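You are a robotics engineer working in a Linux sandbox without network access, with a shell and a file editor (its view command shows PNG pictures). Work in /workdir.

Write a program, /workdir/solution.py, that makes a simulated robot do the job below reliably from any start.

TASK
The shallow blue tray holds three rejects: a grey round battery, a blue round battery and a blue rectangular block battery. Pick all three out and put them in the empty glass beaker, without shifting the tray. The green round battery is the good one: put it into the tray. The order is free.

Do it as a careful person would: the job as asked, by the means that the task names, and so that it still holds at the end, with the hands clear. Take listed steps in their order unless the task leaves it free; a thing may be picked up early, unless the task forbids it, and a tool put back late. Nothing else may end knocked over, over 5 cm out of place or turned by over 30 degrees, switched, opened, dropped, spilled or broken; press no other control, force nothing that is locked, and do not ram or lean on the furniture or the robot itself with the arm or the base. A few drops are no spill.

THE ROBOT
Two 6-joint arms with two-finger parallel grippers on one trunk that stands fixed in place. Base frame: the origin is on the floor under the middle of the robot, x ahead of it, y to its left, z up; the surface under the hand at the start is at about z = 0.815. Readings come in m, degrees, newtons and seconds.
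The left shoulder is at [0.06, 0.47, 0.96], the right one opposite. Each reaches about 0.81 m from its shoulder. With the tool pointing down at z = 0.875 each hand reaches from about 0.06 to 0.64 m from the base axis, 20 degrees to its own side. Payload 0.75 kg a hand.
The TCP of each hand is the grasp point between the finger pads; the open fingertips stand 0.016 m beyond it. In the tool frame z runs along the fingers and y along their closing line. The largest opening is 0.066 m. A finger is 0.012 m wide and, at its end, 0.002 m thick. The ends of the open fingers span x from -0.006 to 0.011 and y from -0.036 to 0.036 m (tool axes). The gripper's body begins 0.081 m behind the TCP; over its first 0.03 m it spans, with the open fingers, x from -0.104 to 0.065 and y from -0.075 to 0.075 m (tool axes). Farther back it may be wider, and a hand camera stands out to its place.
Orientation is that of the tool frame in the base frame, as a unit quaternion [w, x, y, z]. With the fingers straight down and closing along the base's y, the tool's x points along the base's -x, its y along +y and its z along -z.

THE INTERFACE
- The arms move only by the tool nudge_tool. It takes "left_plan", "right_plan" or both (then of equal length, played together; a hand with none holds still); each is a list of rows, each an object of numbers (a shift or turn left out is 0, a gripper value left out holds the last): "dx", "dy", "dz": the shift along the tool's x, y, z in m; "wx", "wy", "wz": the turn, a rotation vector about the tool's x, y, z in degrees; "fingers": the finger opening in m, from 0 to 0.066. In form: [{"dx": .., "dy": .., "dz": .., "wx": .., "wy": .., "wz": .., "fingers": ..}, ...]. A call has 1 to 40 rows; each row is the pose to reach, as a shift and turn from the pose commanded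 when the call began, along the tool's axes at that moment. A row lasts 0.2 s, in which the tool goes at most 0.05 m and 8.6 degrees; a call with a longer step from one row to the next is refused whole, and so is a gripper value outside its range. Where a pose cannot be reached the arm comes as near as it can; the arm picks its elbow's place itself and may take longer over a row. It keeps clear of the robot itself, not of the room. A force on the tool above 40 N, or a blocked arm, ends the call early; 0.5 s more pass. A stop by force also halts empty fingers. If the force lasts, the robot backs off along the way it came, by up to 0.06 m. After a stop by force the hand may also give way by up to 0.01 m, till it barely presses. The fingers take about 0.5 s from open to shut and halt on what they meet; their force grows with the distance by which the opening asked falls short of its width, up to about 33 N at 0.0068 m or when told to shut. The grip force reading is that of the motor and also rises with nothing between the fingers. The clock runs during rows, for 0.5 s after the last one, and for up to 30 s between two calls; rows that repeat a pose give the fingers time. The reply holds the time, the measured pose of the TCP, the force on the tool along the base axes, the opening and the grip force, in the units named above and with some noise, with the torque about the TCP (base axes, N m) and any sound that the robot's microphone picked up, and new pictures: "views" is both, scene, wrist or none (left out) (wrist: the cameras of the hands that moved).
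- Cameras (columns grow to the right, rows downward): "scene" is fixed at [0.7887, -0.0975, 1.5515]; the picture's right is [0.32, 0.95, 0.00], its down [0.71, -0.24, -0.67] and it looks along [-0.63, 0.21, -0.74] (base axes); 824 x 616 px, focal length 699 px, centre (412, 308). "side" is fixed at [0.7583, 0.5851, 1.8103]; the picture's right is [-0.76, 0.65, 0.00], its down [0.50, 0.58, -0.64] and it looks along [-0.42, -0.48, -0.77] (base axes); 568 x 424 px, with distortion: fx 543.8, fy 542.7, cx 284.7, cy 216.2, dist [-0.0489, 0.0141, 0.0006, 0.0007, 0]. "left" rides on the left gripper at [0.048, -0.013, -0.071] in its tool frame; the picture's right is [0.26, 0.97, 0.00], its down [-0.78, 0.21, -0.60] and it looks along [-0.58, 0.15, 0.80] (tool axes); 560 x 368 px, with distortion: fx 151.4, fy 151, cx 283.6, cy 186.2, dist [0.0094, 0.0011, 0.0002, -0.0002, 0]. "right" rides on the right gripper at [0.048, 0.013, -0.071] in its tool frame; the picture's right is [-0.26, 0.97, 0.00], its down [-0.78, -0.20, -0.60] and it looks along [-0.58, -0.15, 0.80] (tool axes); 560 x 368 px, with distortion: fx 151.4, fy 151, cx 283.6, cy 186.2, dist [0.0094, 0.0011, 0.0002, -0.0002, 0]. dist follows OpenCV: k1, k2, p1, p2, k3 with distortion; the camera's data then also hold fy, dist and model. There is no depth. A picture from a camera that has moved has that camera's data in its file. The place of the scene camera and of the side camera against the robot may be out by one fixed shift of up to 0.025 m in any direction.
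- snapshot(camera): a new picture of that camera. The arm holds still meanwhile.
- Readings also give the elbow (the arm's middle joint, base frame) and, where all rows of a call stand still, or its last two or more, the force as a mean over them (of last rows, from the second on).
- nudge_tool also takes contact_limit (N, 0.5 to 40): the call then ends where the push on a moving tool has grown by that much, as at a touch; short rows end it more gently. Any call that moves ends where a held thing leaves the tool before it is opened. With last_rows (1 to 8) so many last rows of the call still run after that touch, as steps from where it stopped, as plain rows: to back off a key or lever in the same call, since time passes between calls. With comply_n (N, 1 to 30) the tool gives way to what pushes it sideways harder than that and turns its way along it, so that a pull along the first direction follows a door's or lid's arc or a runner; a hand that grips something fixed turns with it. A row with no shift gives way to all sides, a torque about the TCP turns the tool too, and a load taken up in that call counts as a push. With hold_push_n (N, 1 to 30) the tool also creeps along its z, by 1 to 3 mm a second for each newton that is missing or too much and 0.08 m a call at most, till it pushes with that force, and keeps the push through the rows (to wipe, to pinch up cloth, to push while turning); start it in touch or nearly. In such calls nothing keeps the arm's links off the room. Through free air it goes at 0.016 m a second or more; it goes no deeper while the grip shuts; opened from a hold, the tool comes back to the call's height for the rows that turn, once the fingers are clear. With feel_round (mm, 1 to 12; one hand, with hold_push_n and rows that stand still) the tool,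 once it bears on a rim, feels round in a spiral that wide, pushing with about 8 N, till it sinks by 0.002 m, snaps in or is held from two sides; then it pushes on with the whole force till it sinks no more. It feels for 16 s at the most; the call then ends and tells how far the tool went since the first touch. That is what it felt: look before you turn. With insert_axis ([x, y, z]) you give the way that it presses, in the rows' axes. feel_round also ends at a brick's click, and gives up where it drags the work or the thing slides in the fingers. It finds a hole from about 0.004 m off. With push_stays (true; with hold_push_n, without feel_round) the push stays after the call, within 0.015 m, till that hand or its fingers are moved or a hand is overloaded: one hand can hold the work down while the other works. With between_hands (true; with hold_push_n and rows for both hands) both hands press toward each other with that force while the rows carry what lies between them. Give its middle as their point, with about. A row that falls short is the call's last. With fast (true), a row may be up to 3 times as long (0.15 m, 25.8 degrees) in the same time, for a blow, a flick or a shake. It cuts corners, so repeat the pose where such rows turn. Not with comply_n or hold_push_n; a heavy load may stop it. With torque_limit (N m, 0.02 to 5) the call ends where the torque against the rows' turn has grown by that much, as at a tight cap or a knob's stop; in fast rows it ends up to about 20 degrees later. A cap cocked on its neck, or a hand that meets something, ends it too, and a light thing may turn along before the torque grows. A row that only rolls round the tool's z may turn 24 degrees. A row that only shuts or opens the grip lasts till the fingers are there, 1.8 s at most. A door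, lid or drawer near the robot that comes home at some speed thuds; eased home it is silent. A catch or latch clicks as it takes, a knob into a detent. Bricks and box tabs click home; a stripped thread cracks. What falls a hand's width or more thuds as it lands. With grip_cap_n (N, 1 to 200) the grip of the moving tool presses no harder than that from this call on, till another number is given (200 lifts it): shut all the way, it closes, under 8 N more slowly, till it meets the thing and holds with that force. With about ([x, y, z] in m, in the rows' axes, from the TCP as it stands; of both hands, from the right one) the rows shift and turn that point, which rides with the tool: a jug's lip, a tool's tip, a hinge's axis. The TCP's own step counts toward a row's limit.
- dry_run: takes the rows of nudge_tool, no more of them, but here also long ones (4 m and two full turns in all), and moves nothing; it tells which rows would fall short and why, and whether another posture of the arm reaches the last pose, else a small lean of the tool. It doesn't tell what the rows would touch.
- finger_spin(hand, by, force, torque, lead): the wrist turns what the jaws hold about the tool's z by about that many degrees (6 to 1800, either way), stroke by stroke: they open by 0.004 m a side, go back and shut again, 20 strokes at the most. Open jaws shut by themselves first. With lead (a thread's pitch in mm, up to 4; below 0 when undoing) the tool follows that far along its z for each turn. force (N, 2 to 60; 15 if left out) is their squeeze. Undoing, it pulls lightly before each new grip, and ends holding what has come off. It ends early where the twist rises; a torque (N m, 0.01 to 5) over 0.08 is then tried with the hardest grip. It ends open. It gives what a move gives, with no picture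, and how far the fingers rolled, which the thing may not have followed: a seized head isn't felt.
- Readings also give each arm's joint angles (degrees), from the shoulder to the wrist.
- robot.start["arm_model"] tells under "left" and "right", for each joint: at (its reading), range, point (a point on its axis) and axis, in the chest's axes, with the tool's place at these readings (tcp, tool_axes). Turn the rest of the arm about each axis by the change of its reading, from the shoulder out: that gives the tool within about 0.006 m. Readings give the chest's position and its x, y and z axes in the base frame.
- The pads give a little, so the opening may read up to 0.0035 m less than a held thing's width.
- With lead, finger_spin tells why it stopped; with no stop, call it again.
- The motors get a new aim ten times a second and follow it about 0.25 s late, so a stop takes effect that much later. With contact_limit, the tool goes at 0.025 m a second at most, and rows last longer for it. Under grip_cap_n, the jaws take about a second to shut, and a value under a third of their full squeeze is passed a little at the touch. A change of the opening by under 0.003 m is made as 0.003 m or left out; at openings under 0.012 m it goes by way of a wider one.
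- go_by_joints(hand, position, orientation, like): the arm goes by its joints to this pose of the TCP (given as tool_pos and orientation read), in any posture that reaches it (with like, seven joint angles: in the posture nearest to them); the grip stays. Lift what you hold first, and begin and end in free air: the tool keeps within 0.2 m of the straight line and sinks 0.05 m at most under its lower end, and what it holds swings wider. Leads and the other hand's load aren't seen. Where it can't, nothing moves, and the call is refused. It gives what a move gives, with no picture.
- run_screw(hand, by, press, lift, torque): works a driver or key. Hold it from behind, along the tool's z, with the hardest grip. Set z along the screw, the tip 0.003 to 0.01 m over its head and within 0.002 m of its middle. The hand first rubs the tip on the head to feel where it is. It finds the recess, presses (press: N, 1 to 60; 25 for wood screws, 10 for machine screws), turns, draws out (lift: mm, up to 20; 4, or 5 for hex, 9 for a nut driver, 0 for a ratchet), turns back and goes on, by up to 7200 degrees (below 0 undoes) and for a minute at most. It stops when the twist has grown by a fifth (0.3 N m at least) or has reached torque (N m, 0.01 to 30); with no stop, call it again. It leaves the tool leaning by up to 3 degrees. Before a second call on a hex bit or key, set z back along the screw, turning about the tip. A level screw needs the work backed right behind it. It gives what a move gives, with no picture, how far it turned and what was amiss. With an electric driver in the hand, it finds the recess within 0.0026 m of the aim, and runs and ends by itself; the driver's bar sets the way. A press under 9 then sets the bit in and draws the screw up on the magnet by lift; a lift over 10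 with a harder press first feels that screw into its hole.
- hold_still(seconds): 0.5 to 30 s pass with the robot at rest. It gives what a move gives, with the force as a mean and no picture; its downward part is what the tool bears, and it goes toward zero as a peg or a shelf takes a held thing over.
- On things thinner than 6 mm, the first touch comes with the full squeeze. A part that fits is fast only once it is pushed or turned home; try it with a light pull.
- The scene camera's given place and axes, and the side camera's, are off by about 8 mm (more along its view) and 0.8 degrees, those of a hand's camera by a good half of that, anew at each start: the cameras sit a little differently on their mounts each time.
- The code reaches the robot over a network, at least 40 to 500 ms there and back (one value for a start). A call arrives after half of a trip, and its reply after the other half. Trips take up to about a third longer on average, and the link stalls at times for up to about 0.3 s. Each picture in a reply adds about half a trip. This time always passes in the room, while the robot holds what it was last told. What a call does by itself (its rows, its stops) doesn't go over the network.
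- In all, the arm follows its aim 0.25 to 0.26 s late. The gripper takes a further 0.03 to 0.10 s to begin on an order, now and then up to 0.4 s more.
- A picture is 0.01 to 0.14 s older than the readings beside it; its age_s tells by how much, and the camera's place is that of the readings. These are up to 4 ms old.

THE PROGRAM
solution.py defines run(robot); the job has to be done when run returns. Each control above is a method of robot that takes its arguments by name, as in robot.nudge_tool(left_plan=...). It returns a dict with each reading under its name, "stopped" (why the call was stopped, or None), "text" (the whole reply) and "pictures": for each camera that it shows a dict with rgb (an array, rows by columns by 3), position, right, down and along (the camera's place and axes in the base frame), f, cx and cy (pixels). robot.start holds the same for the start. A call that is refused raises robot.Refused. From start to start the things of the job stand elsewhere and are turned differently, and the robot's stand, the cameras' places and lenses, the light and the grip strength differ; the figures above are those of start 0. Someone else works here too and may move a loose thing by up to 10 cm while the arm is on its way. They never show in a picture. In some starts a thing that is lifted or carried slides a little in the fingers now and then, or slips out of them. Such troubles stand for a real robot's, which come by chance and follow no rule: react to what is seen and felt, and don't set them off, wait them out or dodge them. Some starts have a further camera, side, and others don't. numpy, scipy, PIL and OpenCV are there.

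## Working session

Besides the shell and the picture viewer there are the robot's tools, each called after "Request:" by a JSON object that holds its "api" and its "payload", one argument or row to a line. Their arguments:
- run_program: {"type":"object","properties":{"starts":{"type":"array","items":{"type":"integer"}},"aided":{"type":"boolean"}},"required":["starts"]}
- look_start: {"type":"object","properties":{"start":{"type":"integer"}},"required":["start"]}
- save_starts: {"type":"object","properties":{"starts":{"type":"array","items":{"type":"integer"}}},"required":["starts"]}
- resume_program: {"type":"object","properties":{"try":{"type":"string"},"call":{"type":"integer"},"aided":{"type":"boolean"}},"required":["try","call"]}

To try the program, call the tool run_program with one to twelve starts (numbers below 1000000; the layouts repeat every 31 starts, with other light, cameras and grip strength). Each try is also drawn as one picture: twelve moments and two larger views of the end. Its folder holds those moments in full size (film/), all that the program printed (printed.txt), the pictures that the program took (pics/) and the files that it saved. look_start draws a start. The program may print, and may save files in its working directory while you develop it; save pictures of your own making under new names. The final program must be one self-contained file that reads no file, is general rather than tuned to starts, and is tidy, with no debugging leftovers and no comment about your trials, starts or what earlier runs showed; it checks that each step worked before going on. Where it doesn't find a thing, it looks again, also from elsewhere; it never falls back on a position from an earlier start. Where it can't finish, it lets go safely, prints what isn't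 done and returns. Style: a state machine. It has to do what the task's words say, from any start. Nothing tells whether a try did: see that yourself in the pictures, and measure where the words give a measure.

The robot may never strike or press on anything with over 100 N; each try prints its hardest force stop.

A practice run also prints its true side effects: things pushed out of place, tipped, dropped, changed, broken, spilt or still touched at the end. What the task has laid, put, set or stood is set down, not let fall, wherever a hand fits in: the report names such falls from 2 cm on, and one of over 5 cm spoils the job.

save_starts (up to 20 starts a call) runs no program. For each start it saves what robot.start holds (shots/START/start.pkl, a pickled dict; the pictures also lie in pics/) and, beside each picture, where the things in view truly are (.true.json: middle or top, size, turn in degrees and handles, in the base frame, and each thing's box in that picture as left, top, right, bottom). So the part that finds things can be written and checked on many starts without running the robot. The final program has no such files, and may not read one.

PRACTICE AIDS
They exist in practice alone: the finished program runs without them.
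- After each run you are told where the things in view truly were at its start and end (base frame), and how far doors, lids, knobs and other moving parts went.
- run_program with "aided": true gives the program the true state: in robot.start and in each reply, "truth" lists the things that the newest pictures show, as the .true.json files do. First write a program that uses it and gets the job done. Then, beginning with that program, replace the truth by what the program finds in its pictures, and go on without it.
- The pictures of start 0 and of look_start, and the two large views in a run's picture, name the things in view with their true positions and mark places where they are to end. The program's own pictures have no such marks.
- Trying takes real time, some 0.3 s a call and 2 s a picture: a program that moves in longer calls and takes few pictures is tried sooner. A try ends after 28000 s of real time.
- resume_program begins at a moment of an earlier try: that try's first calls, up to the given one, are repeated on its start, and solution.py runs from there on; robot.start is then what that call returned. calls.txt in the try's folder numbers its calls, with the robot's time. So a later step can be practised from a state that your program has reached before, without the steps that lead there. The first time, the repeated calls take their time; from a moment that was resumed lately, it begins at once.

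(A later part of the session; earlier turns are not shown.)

```bash
cd /workdir/dev; cat src/f_job.py
```

```text
# ---------------------------------------------------------------- the job

HOVER = 0.06
MOST_SETBACKS = 14
SWEEP = combinations([0.42, 0.28, 0.58], [0.0, -0.26, 0.24], [TABLE])

# How far the hand's height and tilt may be off when it first looks at a shape, and on a further look close by.
FIRST_LOOK = {'tray': (0.008, 3 * DEG, 3 * DEG), 'beaker': (0.005, 0.5 * DEG, 0.5 * DEG),
              'cell': (0.005, 0, 0), 'block': (0.005, 0, 0)}
FURTHER_LOOK = {'tray': (0.0005, 0.2 * DEG, 0.2 * DEG), 'beaker': (0.002, 0.2 * DEG, 0.2 * DEG),
                'cell': (0.002, 0, 0), 'block': (0.002, 0, 0)}
LEAST_SCORE = {'tray': 0.25, 'beaker': 0.25, 'cell': 0.35, 'block': 0.35}


class State(Enum):
    PREPARE = auto()
    SURVEY = auto()
    CHOOSE = auto()
    APPROACH = auto()
    GRASP = auto()
    CARRY = auto()
    RELEASE = auto()
    VERIFY = auto()
    RECOVER = auto()
    FINISH = auto()
    DONE = auto()


class Job:
    """Each state is a method that does its step, checks it and returns the next state."""

    def __init__(self, robot):
        self.robot = robot
        self.arms = [Arm(robot, 'left'), Arm(robot, 'right')]
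        self.world = {}
        self.to_do = [*REJECTS, GOOD]
        self.given_up = {}
        self.overviews = []
        self.battery = None
        self.place = None
        self.plan = None
        self.setbacks = 0

    def run(self):
        state = State.PREPARE
        while state is not State.DONE:
            try:
                state = getattr(self, state.name.lower())()
            except (Interrupted, self.robot.Refused) as trouble:
                state = self.setback(f'{state.name.lower()} was cut short: {trouble}', State.RECOVER)
        for name in self.to_do:
            self.given_up[name] = 'too many setbacks'
        for name, reason in self.given_up.items():
            print(f'Not done: the {name} is not in its place ({reason}).')
        if not self.given_up:
            print('Done: the three rejects are in the beaker and the green battery is in the tray.')

    def setback(self, what, state):
        print(f'Setback: {what}')
        return self.again(state, 1)

    def again(self, state, weight=0.25):
        """Go back to that state, unless the job has gone back too often."""
        self.setbacks += weight
        if self.setbacks > MOST_SETBACKS + 3:
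            return State.DONE
        return State.FINISH if self.setbacks > MOST_SETBACKS and state is not State.RECOVER else state

    def give_up(self, name, reason):
        self.to_do.remove(name)
        self.given_up[name] = reason

    @property
    def due(self):
        """The batteries whose turn it is: the rejects first, so that the good one finds room in the tray."""
        return [name for name in self.to_do if name != GOOD] or self.to_do[:]

    # ------------------------------------------------------------ states

    def prepare(self):
        for arm in self.arms:
            self.arm = arm
            arm.regain()
            arm.travel(arm.rest_place, DOWN, fingers=MAX_OPENING)
            pictures = [self.robot.start['pictures'][arm.name], arm.picture()]
            eye, axes, share = calibrate_mount(pictures, arm.name)
            if share < 0.7:
                arm.travel(arm.rest_place + [0.05, -0.3 * arm.base[1], -0.07], about(Y, 15 * DEG) @ DOWN)
                eye, axes, share = calibrate_mount(pictures + [arm.picture()], arm.name)
            arm.mount = eye, axes
            arm.park()
        return State.SURVEY

    def survey(self):
        """Find whatever is needed next and has no known place."""
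        for arm in self.arms:
            arm.park()
        cameras = [name for name in self.robot.start['pictures'] if name not in ('left', 'right')]
        self.overviews = [fixed_view(self.robot.snapshot(camera=name)['pictures'][name]) for name in cameras]
        for name in ('tray', 'beaker'):
            if name not in self.world and not self.seek(name):
                if self.arm.held is None:
                    for battery in self.due:
                        self.give_up(battery, f'the {name} was not found')
                return State.FINISH
        for view in self.overviews:
            align(view, self.world['tray'])
        if self.arm.held is not None:
            return State.CARRY
        for name in self.due:
            if name not in self.world and not self.seek(name):
                if name != GOOD and self.lies_in_beaker(name):
                    self.to_do.remove(name)
                else:
                    self.give_up(name, 'it was not found')
        return State.CHOOSE

    def choose(self):
        if GOOD in self.to_do and GOOD in self.world and self.in_tray(self.world[GOOD]):
            self.to_do.remove(GOOD)
        if not self.to_do:
            return State.FINISH
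        if any(name not in self.world for name in ('tray', 'beaker', *self.due)):
            return State.SURVEY
        for deliver in (plan_delivery, self.plan_relay):
            for name in self.due:
                self.plan = plan_move(self.arms, self.world[name], self.world, deliver)
                if self.plan is not None:
                    self.battery = name
                    self.use(self.plan.arm)
                    return State.APPROACH
        for name in self.due:
            self.give_up(name, 'no hand can get at it')
        return State.CHOOSE

    def approach(self):
        """Hover over the battery and see whether the planned grasp still suits it."""
        arm, plan, expected = self.arm, self.plan, self.world[self.battery]
        arm.travel(plan.position + HOVER * Z, plan.axes, fingers=plan.opening, views='wrist')
        if not self.sight_battery(FIRST_LOOK, 0.02):
            return self.lost(self.battery)
        battery = self.world[self.battery]
        axes = about(Z, yaw_change(expected, battery))[None] @ plan.axes
        self.plan = best_plan(arm, grasp_position(battery, axes, plan.opening), axes, 0, plan.opening,
                              others(self.world, battery.name))
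        if self.plan is None or abs(battery.top - expected.top) > 0.004:
            self.plan = plan_move([arm], battery, self.world)
        if self.plan is None:
            return self.again(State.CHOOSE)
        suits = self.plan.opening == plan.opening and self.hovers_over(self.plan)
        return State.GRASP if suits else self.again(State.APPROACH)

    def grasp(self):
        arm, opening = self.arm, self.plan.opening

        def target(axes):
            return grasp_position(self.world[self.battery], axes, opening)

        in_tray = self.world[self.battery].on_tray_floor
        if not self.close_in(target, lambda: self.sight_battery(FURTHER_LOOK, 0.004), (0.028, LAST_BIT), in_tray):
            arm.lift_off()
            return self.lost(self.battery)
        held = as_held(self.world[self.battery], *arm.pose())
        arm.set_fingers(0, rows=7, views='wrist')
        if not grips(arm, held):
            arm.set_fingers(opening)
            arm.lift_off()
            del self.world[self.battery]
            return self.setback(f'the fingers missed the {self.battery}', State.SURVEY)
        arm.held = with_markings(arm.look(), held, *arm.pose())
        del self.world[self.battery]
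        arm.lift_off()
        return State.CARRY

    def carry(self):
        """Bring the battery over its place and see whether the planned release still suits."""
        arm = self.arm
        self.place = 'tray' if self.battery == GOOD else 'beaker'
        self.plan = plan_delivery(arm, arm.held, self.world)
        if self.plan is None:
            self.place, self.plan = None, self.plan_relay(arm, arm.held, self.world)
            if self.plan is None:
                return State.FINISH
        plan, held, place = self.plan, arm.held, self.world.get(self.place)
        arm.travel(plan.position + self.hover_height() * Z, plan.axes, views='wrist')
        if not grips(arm, held):
            return self.setback(f'the {self.battery} has slipped out', State.RECOVER)
        if not self.sight_place(FIRST_LOOK, 0.025):
            return self.lost(self.place)
        if place is not None:
            shift = self.world[self.place].centre - place.centre
            self.plan = replace(plan, position=plan.position + shift + plan.axes @ (held.centre - arm.held.centre))
        turned = length(turn_vector(held.axes.T @ arm.held.axes))
        return State.RELEASE if turned < 12 * DEG and self.hovers_over(self.plan) else self.again(State.CARRY)

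    def release(self):
        arm, plan = self.arm, self.plan
        spot = plan.position + plan.axes @ arm.held.centre
        if self.place is not None:
            spot = self.world[self.place].local(spot)

        def target(axes):
            middle = spot if self.place is None else self.world[self.place].world(spot)
            if self.place == 'beaker':
                return middle - axes @ arm.held.centre
            return set_down_position(arm.held, axes, np.r_[middle[:2], surface_under(middle, self.world.get('tray'))])

        rise = self.hover_height() - 0.025 if self.place == 'beaker' else 0.03
        if not self.close_in(target, lambda: self.sight_place(FURTHER_LOOK, 0.008), [rise], self.place == 'tray'):
            arm.lift_off()
            return self.lost(self.place)
        if not grips(arm, arm.held):
            return self.setback(f'the {self.battery} has slipped out', State.RECOVER)
        laid, arm.held = arm.held.carried_by(*arm.pose()), None
        arm.set_fingers(plan.opening)
        arm.lift_off()
        if self.place != 'beaker':
            self.world[self.battery] = standing(laid, self.world.get('tray'))
        return State.VERIFY

    def verify(self):
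        """See from above that the battery is where it was let go."""
        if self.place == 'beaker':
            if not self.lies_in_beaker(self.battery):
                return self.setback(f'the {self.battery} does not show in the beaker', State.SURVEY)
            self.to_do.remove(self.battery)
        else:
            laid = self.world.pop(self.battery)
            self.look_for(self.place or self.battery, laid.centre)
        return State.CHOOSE

    def recover(self):
        arm = self.arm
        arm.regain()
        arm.parked = False
        if arm.held is not None and not grips(arm, arm.held):
            arm.held = None
        self.world.clear()
        return State.FINISH if self.setbacks > MOST_SETBACKS else State.SURVEY

    def finish(self):
        """Lay down anything still held and take both hands away."""
        arm = self.arm
        if arm.held is not None:
            plan = self.plan_relay(arm, arm.held, self.world)
            if plan is not None:
                arm.travel(plan.position + 0.03 * Z, plan.axes)
                arm.creep(plan.position, plan.axes, LAST_BIT)
                arm.sink((plan.position + plan.axes @ TIP)[2])
                arm.held = None
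                arm.set_fingers(plan.opening)
                arm.lift_off()
        for arm in self.arms:
            arm.park()
        return State.DONE

    # ------------------------------------------------------------ moving

    def use(self, arm):
        for other in self.arms:
            if other is not arm:
                other.park()
        self.arm = arm

    def hover_height(self):
        """How far above the release pose the hand and its load are well clear of their place."""
        if self.place != 'beaker':
            return HOVER
        held = self.arm.held
        points = np.vstack([tip_corners(self.plan.opening), held.world(held.corners())])
        return self.world['beaker'].top + 0.035 - self.plan.position[2] - lowest(points, self.plan.axes)

    def hovers_over(self, plan):
        position, axes = self.arm.pose()
        wanted = self.arm.within_reach(np.r_[plan.position[:2], position[2]], plan.axes)
        return length(wanted - position) < 0.014 and length(turn_vector(axes.T @ plan.axes)) < 9 * DEG

    def close_in(self, target, sight, rises, in_tray):
        """Come down to target(axes), looking again at each of the rises above it; False if the way is not as seen.

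        In the tray the hand must not end too low, or its fingers would drag the tray along.
        """
        arm, axes = self.arm, self.plan.axes
        for rise in rises:
            arm.creep(target(axes), axes, rise, views='wrist')
            if not sight():
                return False
        for attempt in range(3):
            if attempt:
                arm.lift_off()
            if attempt or rises[-1] > LAST_BIT:
                arm.creep(target(axes), axes, LAST_BIT)
            for _ in range(2):
                axes = arm.pose()[1]
                if arm.line_up(target(axes), axes):
                    break
            left = arm.sink((target(axes) + axes @ TIP)[2])
            if left > -0.0012 or not in_tray:
                break
        return left < 0.009

    def plan_relay(self, arm, held, world):
        """Lay the battery on bare table where both hands can reach it."""
        spots = combinations(np.arange(0.28, 0.53, 0.04), np.arange(-0.2, 0.21, 0.04), [TABLE])
        spots = spots[np.any([is_bare(view, spots) for view in self.overviews], axis=0)]
        costs = (np.max([length(spots - each.base) for each in self.arms], axis=0) / 0.2) ** 2
        order = np.argsort(costs)[:12]
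        return plan_set_down(arm, held, spots[order], costs[order], others(world, held.name)) if len(spots) else None

    # ------------------------------------------------------------ looking

    def lost(self, name):
        del self.world[name]
        return self.setback(f'the {name} is no longer where it was', State.SURVEY)

    def in_tray(self, thing):
        return 'tray' in self.world and self.world['tray'].side_distance(thing.centre) < -TRAY_WALL

    def view(self):
        """The working hand's view, without what its fingers and its load hide."""
        arm, view = self.arm, self.arm.look()
        if arm.held is not None:
            arm.held = follow_held(view, arm.held, *arm.pose())
            load = arm.held.carried_by(*arm.pose())
            view.hide(load.world(load.corners()), 3)
        return view

    def accept(self, view, thing, score, looks):
        """Fit the thing exactly. If it fits, note its pose and what that tells about the hand's."""
        battery = thing.shape in ('cell', 'block')
        if score < LEAST_SCORE[thing.shape] * (0.5 if battery and looks is FURTHER_LOOK else 1):
            return False
        fitted, skew, share = refine(view, thing, np.zeros(3) if battery and self.in_tray(thing) else looks[thing.shape])
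        if share < (0.25 if battery else 0.55):
            return False
        self.arm.adjust(view, skew)
        if thing.shape == 'tray' and 'tray' in self.world:
            old = self.world['tray']
            spin = about(Z, yaw_change(old, fitted))
            for name, item in self.world.items():
                if name in (*REJECTS, GOOD) and self.in_tray(item):
                    self.world[name] = item.at(fitted.centre + spin @ (item.centre - old.centre), spin @ item.axes)
        if thing.shape == 'cell' and looks is FIRST_LOOK:
            fitted = facing_its_cap(view, fitted)
        self.world[thing.name] = standing(fitted, self.world.get('tray')) if battery else fitted
        return True

    def sight(self, view, name, looks, radius):
        """Update a thing that should be within radius of its noted place; False if it is not there."""
        thing = self.world[name]
        if name == 'tray' and looks is FURTHER_LOOK:
            return self.accept(view, thing, 1, looks)
        if name in self.to_do and looks is FIRST_LOOK:
            found = locate(view, MODELS[name], self.world.get('tray'), [(thing.centre, radius)])
            return self.accept(view, *found[0], looks)
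        return self.accept(view, *relocate(view, thing, radius), looks)

    def sight_battery(self, looks, radius):
        view = self.view()
        if self.in_tray(self.world[self.battery]):
            if not self.sight(view, 'tray', looks, radius) and looks is FIRST_LOOK:
                return False
            radius = min(radius, 0.012)
        return self.sight(view, self.battery, looks, radius)

    def sight_place(self, looks, radius):
        view = self.view()
        return self.place is None or self.sight(view, self.place, looks, radius)

    def look_at(self, point):
        """The view of a hand from above the point; None if no hand gets there."""
        plan = plan_look(self.arms if self.arm.held is None else [self.arm], point, 0.2)
        if plan is None:
            return None
        self.use(plan.arm)
        opening = {} if self.arm.held is not None else {'fingers': MAX_OPENING}
        self.arm.travel(plan.position, plan.axes, views='wrist', **opening)
        return self.view()

    def look_for(self, name, point):
        """Look from above the point for the thing, anywhere in the picture."""
        model = MODELS[name]
        view = self.look_at(np.r_[point[:2], TABLE + 2 * model.half[2]])
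        if view is None:
            return False
        self.hide_known(view, name)
        for thing, score in candidates(view, model, self.world.get('tray'))[:2]:
            if score > 0.4 and self.accept(view, thing, score, FIRST_LOOK):
                if name == 'tray':
                    self.list_tray(view)
                return True
        return False

    def hide_known(self, view, name):
        """Leave out the things that could be taken for the named battery."""
        if name in (*REJECTS, GOOD):
            for thing in others(self.world, name):
                if thing.shape != 'tray':
                    view.hide(thing.world(thing.corners()), 0)

    def list_tray(self, view):
        """Note the batteries that lie in the tray."""
        tray = self.world['tray']
        view.clear *= view.silhouette(tray.world(np.vstack([tray.corners(), tray.corners() + 0.03 * Z])))
        for name in self.to_do:
            if name != getattr(self.arm.held, 'name', None):
                thing, score = locate(view, MODELS[name], tray, [(tray.centre, 0.055)])[0]
                if score > 0.55 and self.in_tray(thing) and self.accept(view, thing, score, FIRST_LOOK):
                    view.hide(self.world[name].world(thing.corners()), 0)

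    def seek(self, name):
        """Look for the thing where the fixed cameras suggest it, and then all over the work area."""
        hints = []
        for view in self.overviews:
            clear = view.clear.copy()
            self.hide_known(view, name)
            hints += candidates(view, MODELS[name], self.world.get('tray'))[:3]
            view.clear = clear
        points = []
        for thing, score in sorted(hints, key=lambda hint: -hint[1]):
            if score > LEAST_SCORE[thing.shape] and all(length(thing.centre - point) > 0.06 for point in points):
                points.append(thing.centre)
        return any(self.look_for(name, point) for point in [*points[:3], *SWEEP])

    def lies_in_beaker(self, name):
        beaker = self.world['beaker']
        view = self.look_at(beaker.centre + beaker.half[2] * Z)
        if view is None or not self.sight(view, 'beaker', FIRST_LOOK, 0.05):
            del self.world['beaker']
            return False
        return shows_in_beaker(view, self.world['beaker'], MODELS[name].colour)


def grips(arm, held):
    return -0.0045 < arm.opening - width_of(held) < 0.004


def yaw_change(before, after):
    """The smallest turn about the vertical that lays one pose of a symmetric thing on the other."""
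    k = np.abs(before.axes[2]).argmin() if before.shape == 'block' else 0
    a, b = before.axes[:, k], after.axes[:, k]
    return (np.arctan2(np.cross(a, b)[2], a @ b) + np.pi / 2) % np.pi - np.pi / 2


def fixed_view(picture):
    axes = Rotation.from_matrix(np.array([picture['right'], picture['down'], picture['along']]).T).as_matrix()
    eye = np.array(picture['position'], float)
    return View(picture, eye, axes, eye)


def align(view, tray):
    """Shift a fixed camera so that it sees the tray where the hand's camera does."""
    seen, score = relocate(view, tray, 0.06)
    if score > 0.3:
        view.eye = view.eye + tray.centre - seen.centre


def run(robot):
    Job(robot).run()
```

```bash
cd /workdir/dev; cat src/c_vision.py
```

```text
# ---------------------------------------------------------------- seeing

class View:
    """One undistorted picture, balanced so that the table is white, with the camera's pose."""

    def __init__(self, picture, eye, axes, pivot):
        self.eye, self.axes, self.pivot = eye, axes, pivot
        self.focal = np.array([picture['f'], picture.get('fy', picture['f'])])
        self.middle = np.array([picture['cx'], picture['cy']])
        lens = np.array([[self.focal[0], 0, self.middle[0]], [0, self.focal[1], self.middle[1]], [0, 0, 1]])
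        distortion = np.array(picture.get('dist', np.zeros(5)), float)
        raw = np.asarray(picture['rgb'], np.float32)
        rgb = cv2.undistort(raw, lens, distortion)
        self.clear = (cv2.undistort(np.ones_like(raw[..., 0]), lens, distortion) > 0.99).astype(np.float32)
        table = self.sample(rgb, self.pixels(combinations(np.arange(0.25, 0.7, 0.01), np.arange(-0.3, 0.3, 0.01), [TABLE])))
        table = table[table.min(1) > 40]
        if len(table) < 100:
            table = rgb.reshape(-1, 3)
        white = np.median(table[table.min(1) >= np.percentile(table.min(1), 50)], axis=0)
        self.rgb = cv2.GaussianBlur(rgb / np.maximum(white, 1), (0, 0), 0.7)
        self.grey = self.rgb.mean(2)

    def pixels(self, points):
        rays = (points - self.eye) @ self.axes
        return rays[..., :2] / np.maximum(rays[..., 2:], 1e-4) * self.focal + self.middle

    def ground(self, pixel, z):
        ray = self.axes @ np.r_[(pixel - self.middle) / self.focal, 1]
        return self.eye + ray * (z - self.eye[2]) / min(ray[2], -1e-6)

    @staticmethod
    def sample(image, pixels):
        grid = np.clip(pixels, -1e4, 1e4).astype(np.float32).reshape(len(pixels), -1, 2)
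        return cv2.remap(image, grid, None, cv2.INTER_LINEAR).reshape(pixels.shape[:-1] + image.shape[2:])

    def silhouette(self, points, margin=0):
        mask = np.zeros(self.clear.shape, np.uint8)
        hull = cv2.convexHull(np.clip(self.pixels(points), -4000, 4000).round().astype(np.int32))
        cv2.fillConvexPoly(mask, hull, 1)
        if margin:
            cv2.polylines(mask, [hull], True, 1, 2 * margin)
        return mask > 0

    def hide(self, points, margin=2):
        """Leave out of all later fits whatever lies behind the hull of these points."""
        self.clear[self.silhouette(points, margin)] = 0

    def correct(self, skew):
        """Raise the camera by skew[0] and tilt it about the hand by skew[1:]."""
        tilt = turn([skew[1], skew[2], 0])
        self.eye = self.pivot + tilt @ (self.eye - self.pivot) + skew[0] * Z
        self.axes = tilt @ self.axes
        self.pivot = self.pivot + skew[0] * Z

    def evidence(self, colour):
        """Per pixel, from -1 to 1, how much it looks like that colour."""
        r, g, b = cv2.split(self.rgb)
        tint = (b - r) / (b + 0.05)
        hue = (g - r + 0.012) / (np.maximum(b - r, 0) + 0.024)
        if colour == 'teal':
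            return np.minimum(ramp(tint, 0.2, 0.45), np.minimum(ramp(hue, 0.2, 0.45), ramp(hue, 1.0, 0.8)))
        if colour == 'blue':
            return np.minimum(ramp(tint, 0.15, 0.35), ramp(hue, 0.51, 0.39))
        if colour == 'green':
            return ramp((g - np.maximum(r, b)) / (g + 0.05), 0.03, 0.2)
        if colour == 'grey':
            spread = self.rgb.max(2) - self.rgb.min(2)
            return np.minimum(ramp(spread / (self.rgb.max(2) + 0.05), 0.55, 0.3), ramp(self.grey, 0.75, 0.55))
        return np.minimum(ramp(tint, 0.4, 0.2), ramp(self.grey, 0.45, 0.7))


def edge_offsets(view, feature, pixels, normals, reach, ridge=False):
    """How far along each normal the feature drops most steeply (or has its trough), and how clearly."""
    steps = np.arange(-reach - 2, reach + 2.01, 0.5)
    lines = pixels[:, None] + normals[:, None] * steps[:, None]
    profile = view.sample(feature, lines)
    if ridge:
        response = 4 * gaussian_filter1d(profile, 2.4, axis=1, order=2)
    else:
        response = -2 * gaussian_filter1d(profile, 1.2, axis=1, order=1)
    best = response[:, 4:-4].argmax(1) + 4
    rows = np.arange(len(best))
    before, peak, after = (response[rows, best + k] for k in (-1, 0, 1))
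    fraction = np.clip(0.5 * (before - after) / np.minimum(before - 2 * peak + after, -1e-9), -1, 1)
    clear = view.sample(view.clear, lines).min(1) > 0.99
    return steps[best] + 0.5 * fraction, peak * clear, clear


def fit_outline(view, outline, move, spread, feature, faintest, reaches, ridge=False):
    """Find the parameters x for which move(points, x) lays the outline on the feature's edges.

    outline(x) gives points and normals before the move, and spread is how far each parameter is
    expected to be from zero. Returns x and the share of the visible outline that was found.
    """
    x = np.zeros(len(spread))
    for reach in reaches:
        points, outward = outline(x)
        pixels = view.pixels(move(points, x))
        tangents = view.pixels(move(points + 1e-4 * np.cross(outward, unit(points - view.eye)), x)) - pixels
        normals = unit(tangents[:, ::-1] * [1, -1])
        normals *= np.sign(np.sum(normals * (view.pixels(move(points + 1e-4 * outward, x)) - pixels), 1))[:, None]
        offsets, strength, clear = edge_offsets(view, feature, pixels, normals, reach, ridge)
        slopes = np.stack([np.sum((view.pixels(move(points, x + 1e-3 * spread * e)) - pixels) * normals, 1) * 1e3
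                           for e in np.eye(len(x))], 1)
        step = np.zeros(len(x))
        for tolerance in (reach, reach / 2, reach / 4, reach / 4):
            errors = offsets - slopes @ step
            weights = (strength > faintest) / (1 + (errors / tolerance) ** 2) ** 2
            weighted = slopes.T * weights
            step = np.linalg.solve(weighted @ slopes + np.eye(len(x)), weighted @ offsets - x / spread)
        x = x + step * spread
    return x, np.mean((strength > faintest) & (np.abs(errors) < 1.0)) / max(clear.mean(), 0.5)


def refine(view, thing, skew_spread):
    """Fit a thing that stands level; with it, how much the hand is higher and more tilted than thought."""
    def slide(points, x):
        return thing.centre + (points - thing.centre) @ about(Z, x[2]).T + [x[0], x[1], 0]

    def move(points, x):
        return view.pivot + (slide(points, x) - view.pivot - x[3] * Z) @ turn([x[4], x[5], 0])

    def outline(x):
        eye = view.eye - [x[0], x[1], 0]
        return thing.rim_edges(eye) if thing.shape == 'tray' else thing.outline(eye, 96)

    spread = np.maximum(np.r_[0.008, 0.008, 8 * DEG * (thing.shape != 'beaker'), skew_spread], 1e-6)
    if thing.shape == 'tray':
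        feature, faintest, reaches = view.rgb[..., 2] - view.rgb[..., 0], 0.012, (10, 8, 6, 4, 3, 2, 2)
    elif thing.shape == 'beaker':
        feature, faintest, reaches = np.log(view.grey + 0.05), 0.03, (6, 4, 3, 2, 2)
    elif thing.shape == 'cell' and thing.on_tray_floor and thing.colour != 'green':
        feature, faintest, reaches = np.log(view.rgb[..., 0] + 0.05), 0.05, (5, 4, 3, 2)
    else:
        feature, faintest, reaches = view.evidence(thing.colour), 0.15, (5, 4, 3, 2)
    x, share = fit_outline(view, outline, move, spread, feature, faintest, reaches, thing.shape == 'beaker')
    return thing.at(slide(thing.centre, x), about(Z, x[2]) @ thing.axes), x[3:], share


def match(view, thing, evidence, shifts):
    """For each shift of the thing, how well the evidence fills its outline and stops there (-1 to 1)."""
    points, normals = thing.outline(view.eye, 28)
    middle = points.mean(0)
    inside = np.vstack([points - 0.002 * normals, middle + 0.45 * (points[::2] - middle)])
    filled = view.sample(evidence, view.pixels(inside + shifts[:, None])).mean(1)
    spilt = view.sample(evidence, view.pixels(points + 0.003 * normals + shifts[:, None])).mean(1)
    return 0.6 * filled - 0.4 * spilt


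def search(view, poses, evidence, radius):
    """The best of the poses, each shifted by up to radius, and its score."""
    step = 0.004 if poses[0].shape == 'tray' else 0.002
    offsets = np.arange(-int(radius / step), int(radius / step) + 1) * step
    shifts = combinations(offsets, offsets, [0])
    scores = np.array([match(view, pose, evidence, shifts) for pose in poses])
    k, j = np.unravel_index(scores.argmax(), scores.shape)
    return poses[k].at(poses[k].centre + shifts[j], poses[k].axes), scores[k, j]


def blobs(view, model, evidence):
    """Spots on the table where a patch of the model's colour is large enough, with their reach."""
    count, _, stats, middles = cv2.connectedComponentsWithStats((evidence > 0).astype(np.uint8))
    found = []
    for k in range(1, count):
        spot = view.ground(middles[k], TABLE + model.half.min())
        scale = length(spot - view.eye) / view.focal[0]
        share = stats[k, cv2.CC_STAT_AREA] * scale ** 2 / (4 * np.sort(model.half)[1:].prod())
        if in_work_area(spot) and 0.15 < share < 8:
            found.append((abs(np.log(share)), spot * [1, 1, 0] + TABLE * Z, 0.012 + 0.01 * np.sqrt(share)))
    return [entry[1:] for entry in sorted(found, key=lambda entry: entry[0])[:12]]


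def in_work_area(point):
    return all(low < value < high for value, (low, high) in zip(point, WORK_AREA))


def find_rims(view, area=WORK_AREA):
    """Places where the beaker's dark rim may be, best first, each with a score up to 1."""
    model, step = MODELS['beaker'], 0.00125
    border = 36
    xs, ys = (np.arange(low - border * step, high + border * step, step) for low, high in area)
    plane = np.stack(np.broadcast_arrays(xs[:, None], ys, TABLE + 2 * model.half[2]), -1)
    pixels = view.pixels(plane)
    top = cv2.GaussianBlur(view.sample(np.log(view.grey + 0.05), pixels), (0, 0), 0.6)
    top[view.sample(view.clear, pixels) < 0.99] = np.nan

    def shifted(offset):
        i, j = border + np.round(offset[:2] / step).astype(int)
        return top[i:i + len(xs) - 2 * border, j:j + len(ys) - 2 * border]

    total = 0
    for radius in RIM_RADIUS * np.array([0.95, 1.0, 1.05]):
        votes = 0
        for way in circle(1, 48):
            beside = np.minimum(shifted(way * (radius - 0.004)), shifted(way * (radius + 0.004)))
            votes = votes + np.nan_to_num(np.clip((beside - shifted(way * radius)) / 0.12, -0.3, 1))
        total = np.maximum(total, votes / 48)
    found = []
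    for _ in range(4):
        i, j = np.unravel_index(total.argmax(), total.shape)
        centre = np.array([xs[i + border], ys[j + border], TABLE + model.half[2]])
        found.append((model.at(centre, np.eye(3)), float(total[i, j])))
        total[max(i - 24, 0):i + 24, max(j - 24, 0):j + 24] = -1
    return found


def nominal_mount(hand):
    """Place and axes of a hand's camera in the tool frame, as drawn."""
    side = 1 if hand == 'left' else -1
    right, along = unit(np.array([0.2565 * side, 0.9665, 0])), unit(np.array([-0.5775, 0.1533 * side, 0.802]))
    return np.array([0.048, -0.013 * side, -0.071]), np.array([right, np.cross(along, right), along]).T


def calibrate_mount(pictures, hand):
    """The camera's true place and axes in the tool frame, from pictures of the wide open fingertips."""
    eye, axes = nominal_mount(hand)
    views = [View(picture, eye, axes, eye) for picture in pictures]
    view = views[0]
    brightest = np.max([each.rgb.max(2) / np.percentile(each.grey[:150], 80) for each in views], axis=0)

    def outline(shift):
        found = []
        for side in (-1, 1):
            corners = finger_corners(MAX_OPENING, side, FINGER[:2])
            points, normals = trace(corners[hull_order(corners, eye + shift)], eye + shift, 120)
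            keep = points[:, 2] > FINGER[1][0] + 0.001
            found.append((points[keep], normals[keep]))
        return tuple(np.vstack(part) for part in zip(*found))

    points, normals = outline(np.zeros(3))
    shifts = combinations(*[np.arange(-0.0168, 0.017, 0.0012)] * 3)
    dark = cv2.GaussianBlur(ramp(brightest, 0.9, 0.5), (0, 0), 1.0)
    inner, outer = (view.sample(dark, view.pixels(points[::2] + gap * normals[::2] - shifts[:, None]))
                    for gap in (-0.001, 0.001))
    first = shifts[(inner - outer).mean(1).argmax()]

    def move(points, x):
        return eye + (points - eye - first - x[:3]) @ turn(x[3:])

    spread = np.r_[[0.004] * 3, [0.35 * DEG] * 3]
    x, share = fit_outline(view, lambda x: outline(first + x[:3]), move, spread, -brightest, 0.03, (4, 3, 2, 2))
    return eye + first + x[:3], turn(x[3:]) @ axes, share


def hide_fingers(view, position, axes, opening):
    for side in (-1, 1):
        for sections in zip(FINGER, FINGER[1:]):
            view.hide(position + finger_corners(opening, side, sections) @ axes.T)


def surface_under(point, tray):
    inside = tray is not None and tray.side_distance(point) < -TRAY_WALL
    return TABLE + TRAY_FLOOR * inside


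def facing_its_cap(view, cell):
    """The cell with the same sleeve, turned so that its cap is at the end that shows more white."""
    white = view.evidence('white') * view.clear
    other = cell.at(cell.world(sum(SLEEVE) * X), cell.axes @ about(Z, np.pi))
    spots = combinations([0.016, 0.019, 0.022], [-0.003, 0, 0.003], [0.003])
    return max((cell, other), key=lambda thing: view.sample(white, view.pixels(thing.world(spots))).mean())


def standing(thing, tray):
    """The thing let down on the table or the tray's floor."""
    height = surface_under(thing.centre, None if thing.shape == 'tray' else tray) + thing.half_height
    return thing.at(np.r_[thing.centre[:2], height], thing.axes)


def locate(view, model, tray=None, spots=None):
    """Poses and scores of a tray or battery, best first, near the given spots or anywhere in view."""
    evidence = view.evidence(model.colour) * view.clear
    found = []
    for spot, radius in blobs(view, model, evidence) if spots is None else spots:
        for rest in model.rests():
            poses = [standing(model.at(spot, about(Z, yaw) @ rest), tray) for yaw in np.arange(0, 180, 12) * DEG]
            thing, score = search(view, poses, evidence, radius)
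            thing = standing(thing, tray)
            if model.shape == 'block' and score > 0.3:
                thing = refine(view, thing, np.zeros(3))[0]
                score = match(view, thing, evidence, np.zeros((1, 3)))[0]
            found.append((thing, score))
    return sorted(found, key=lambda entry: -entry[1])


def candidates(view, model, tray=None):
    return find_rims(view) if model.shape == 'beaker' else locate(view, model, tray)


def relocate(view, thing, radius):
    """The thing's pose and score, if it has at most shifted by radius and turned a little."""
    if thing.shape == 'beaker':
        return find_rims(view, [(middle - radius, middle + radius) for middle in thing.centre[:2]])[0]
    poses = [thing.at(thing.centre, about(Z, yaw * DEG) @ thing.axes) for yaw in (0, -7, 7)]
    return search(view, poses, view.evidence(thing.colour) * view.clear, radius)


def with_markings(view, held, position, axes):
    """The held battery with the colours that its near side shows now, by which it is followed in the fingers."""
    own = combinations(*[np.arange(0.0008 - half, half, 0.0016) for half in held.half])
    battery = held.carried_by(position, axes)
    points = battery.world(own)
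    outer = battery.distance(points + 0.002 * unit(view.eye - points)) > 0
    pixels = view.pixels(points)
    shown = outer & (battery.distance(points) < 0) & (view.sample(view.clear, pixels) > 0.99)
    return replace(held, markings=(own[shown], np.log(view.sample(view.rgb, pixels[shown]) + 0.08)))


def follow_held(view, held, position, axes):
    """The held battery, in the tool frame, where its markings show that it has slid or swung to."""
    own, colours = held.markings
    if len(own) < 30:
        return held
    picture, pad = np.log(view.rgb + 0.08), TIP - 0.005 * Z
    slides = np.arange(-0.016, 0.0161, 0.002)
    found = []
    for angle in np.arange(-48, 49, 8) * DEG:
        swung = held.at(pad + about(Y, angle) @ (held.centre - pad), about(Y, angle) @ held.axes)
        ways = swung.axes.T[:1] if held.shape == 'cell' else np.array([X, Z])
        shifts = combinations(*[slides] * len(ways)) @ ways
        pixels = view.pixels(position + (swung.world(own) + shifts[:, None]) @ axes.T)
        change = view.sample(picture, pixels) - colours
        change = np.abs(change - np.median(change.mean(2), axis=1)[:, None, None]).mean(2)
        unlike = np.where(view.sample(view.clear, pixels) > 0.99, np.minimum(change, 0.5), 0.25).mean(1)
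        costs = unlike + 4 * length(shifts) + 0.1 * abs(angle)
        found.append((costs.min(), swung.at(swung.centre + shifts[costs.argmin()], swung.axes)))
    return min(found, key=lambda entry: entry[0])[1]


def shows_in_beaker(view, beaker, colour):
    """Whether something of that colour lies in the lower half of the beaker."""
    lower = view.silhouette(np.vstack([beaker.world(circle(0.03, 16) + z * Z) for z in (-beaker.half[2], -0.01)]))
    mouth = view.silhouette(beaker.world(circle(0.031, 24) + beaker.half[2] * Z))
    patch = (view.evidence(colour) > 0.3) & lower & mouth & (view.clear > 0)
    scale = length(beaker.centre - 0.03 * Z - view.eye) / view.focal[0]
    return cv2.erode(patch.astype(np.uint8), np.ones((2, 2))).sum() * scale ** 2 > 0.008 ** 2


def is_bare(view, spots):
    """For each spot, whether there is nothing but table top for a finger's length around it."""
    around = np.vstack([circle(radius, 16) for radius in (0.012, 0.03, 0.05)])
    colours = view.sample(view.rgb, view.pixels(spots[:, None] + around))
    return ((colours.min(2) > 0.55) & (np.ptp(colours, axis=2) < 0.2)).all(1)
```

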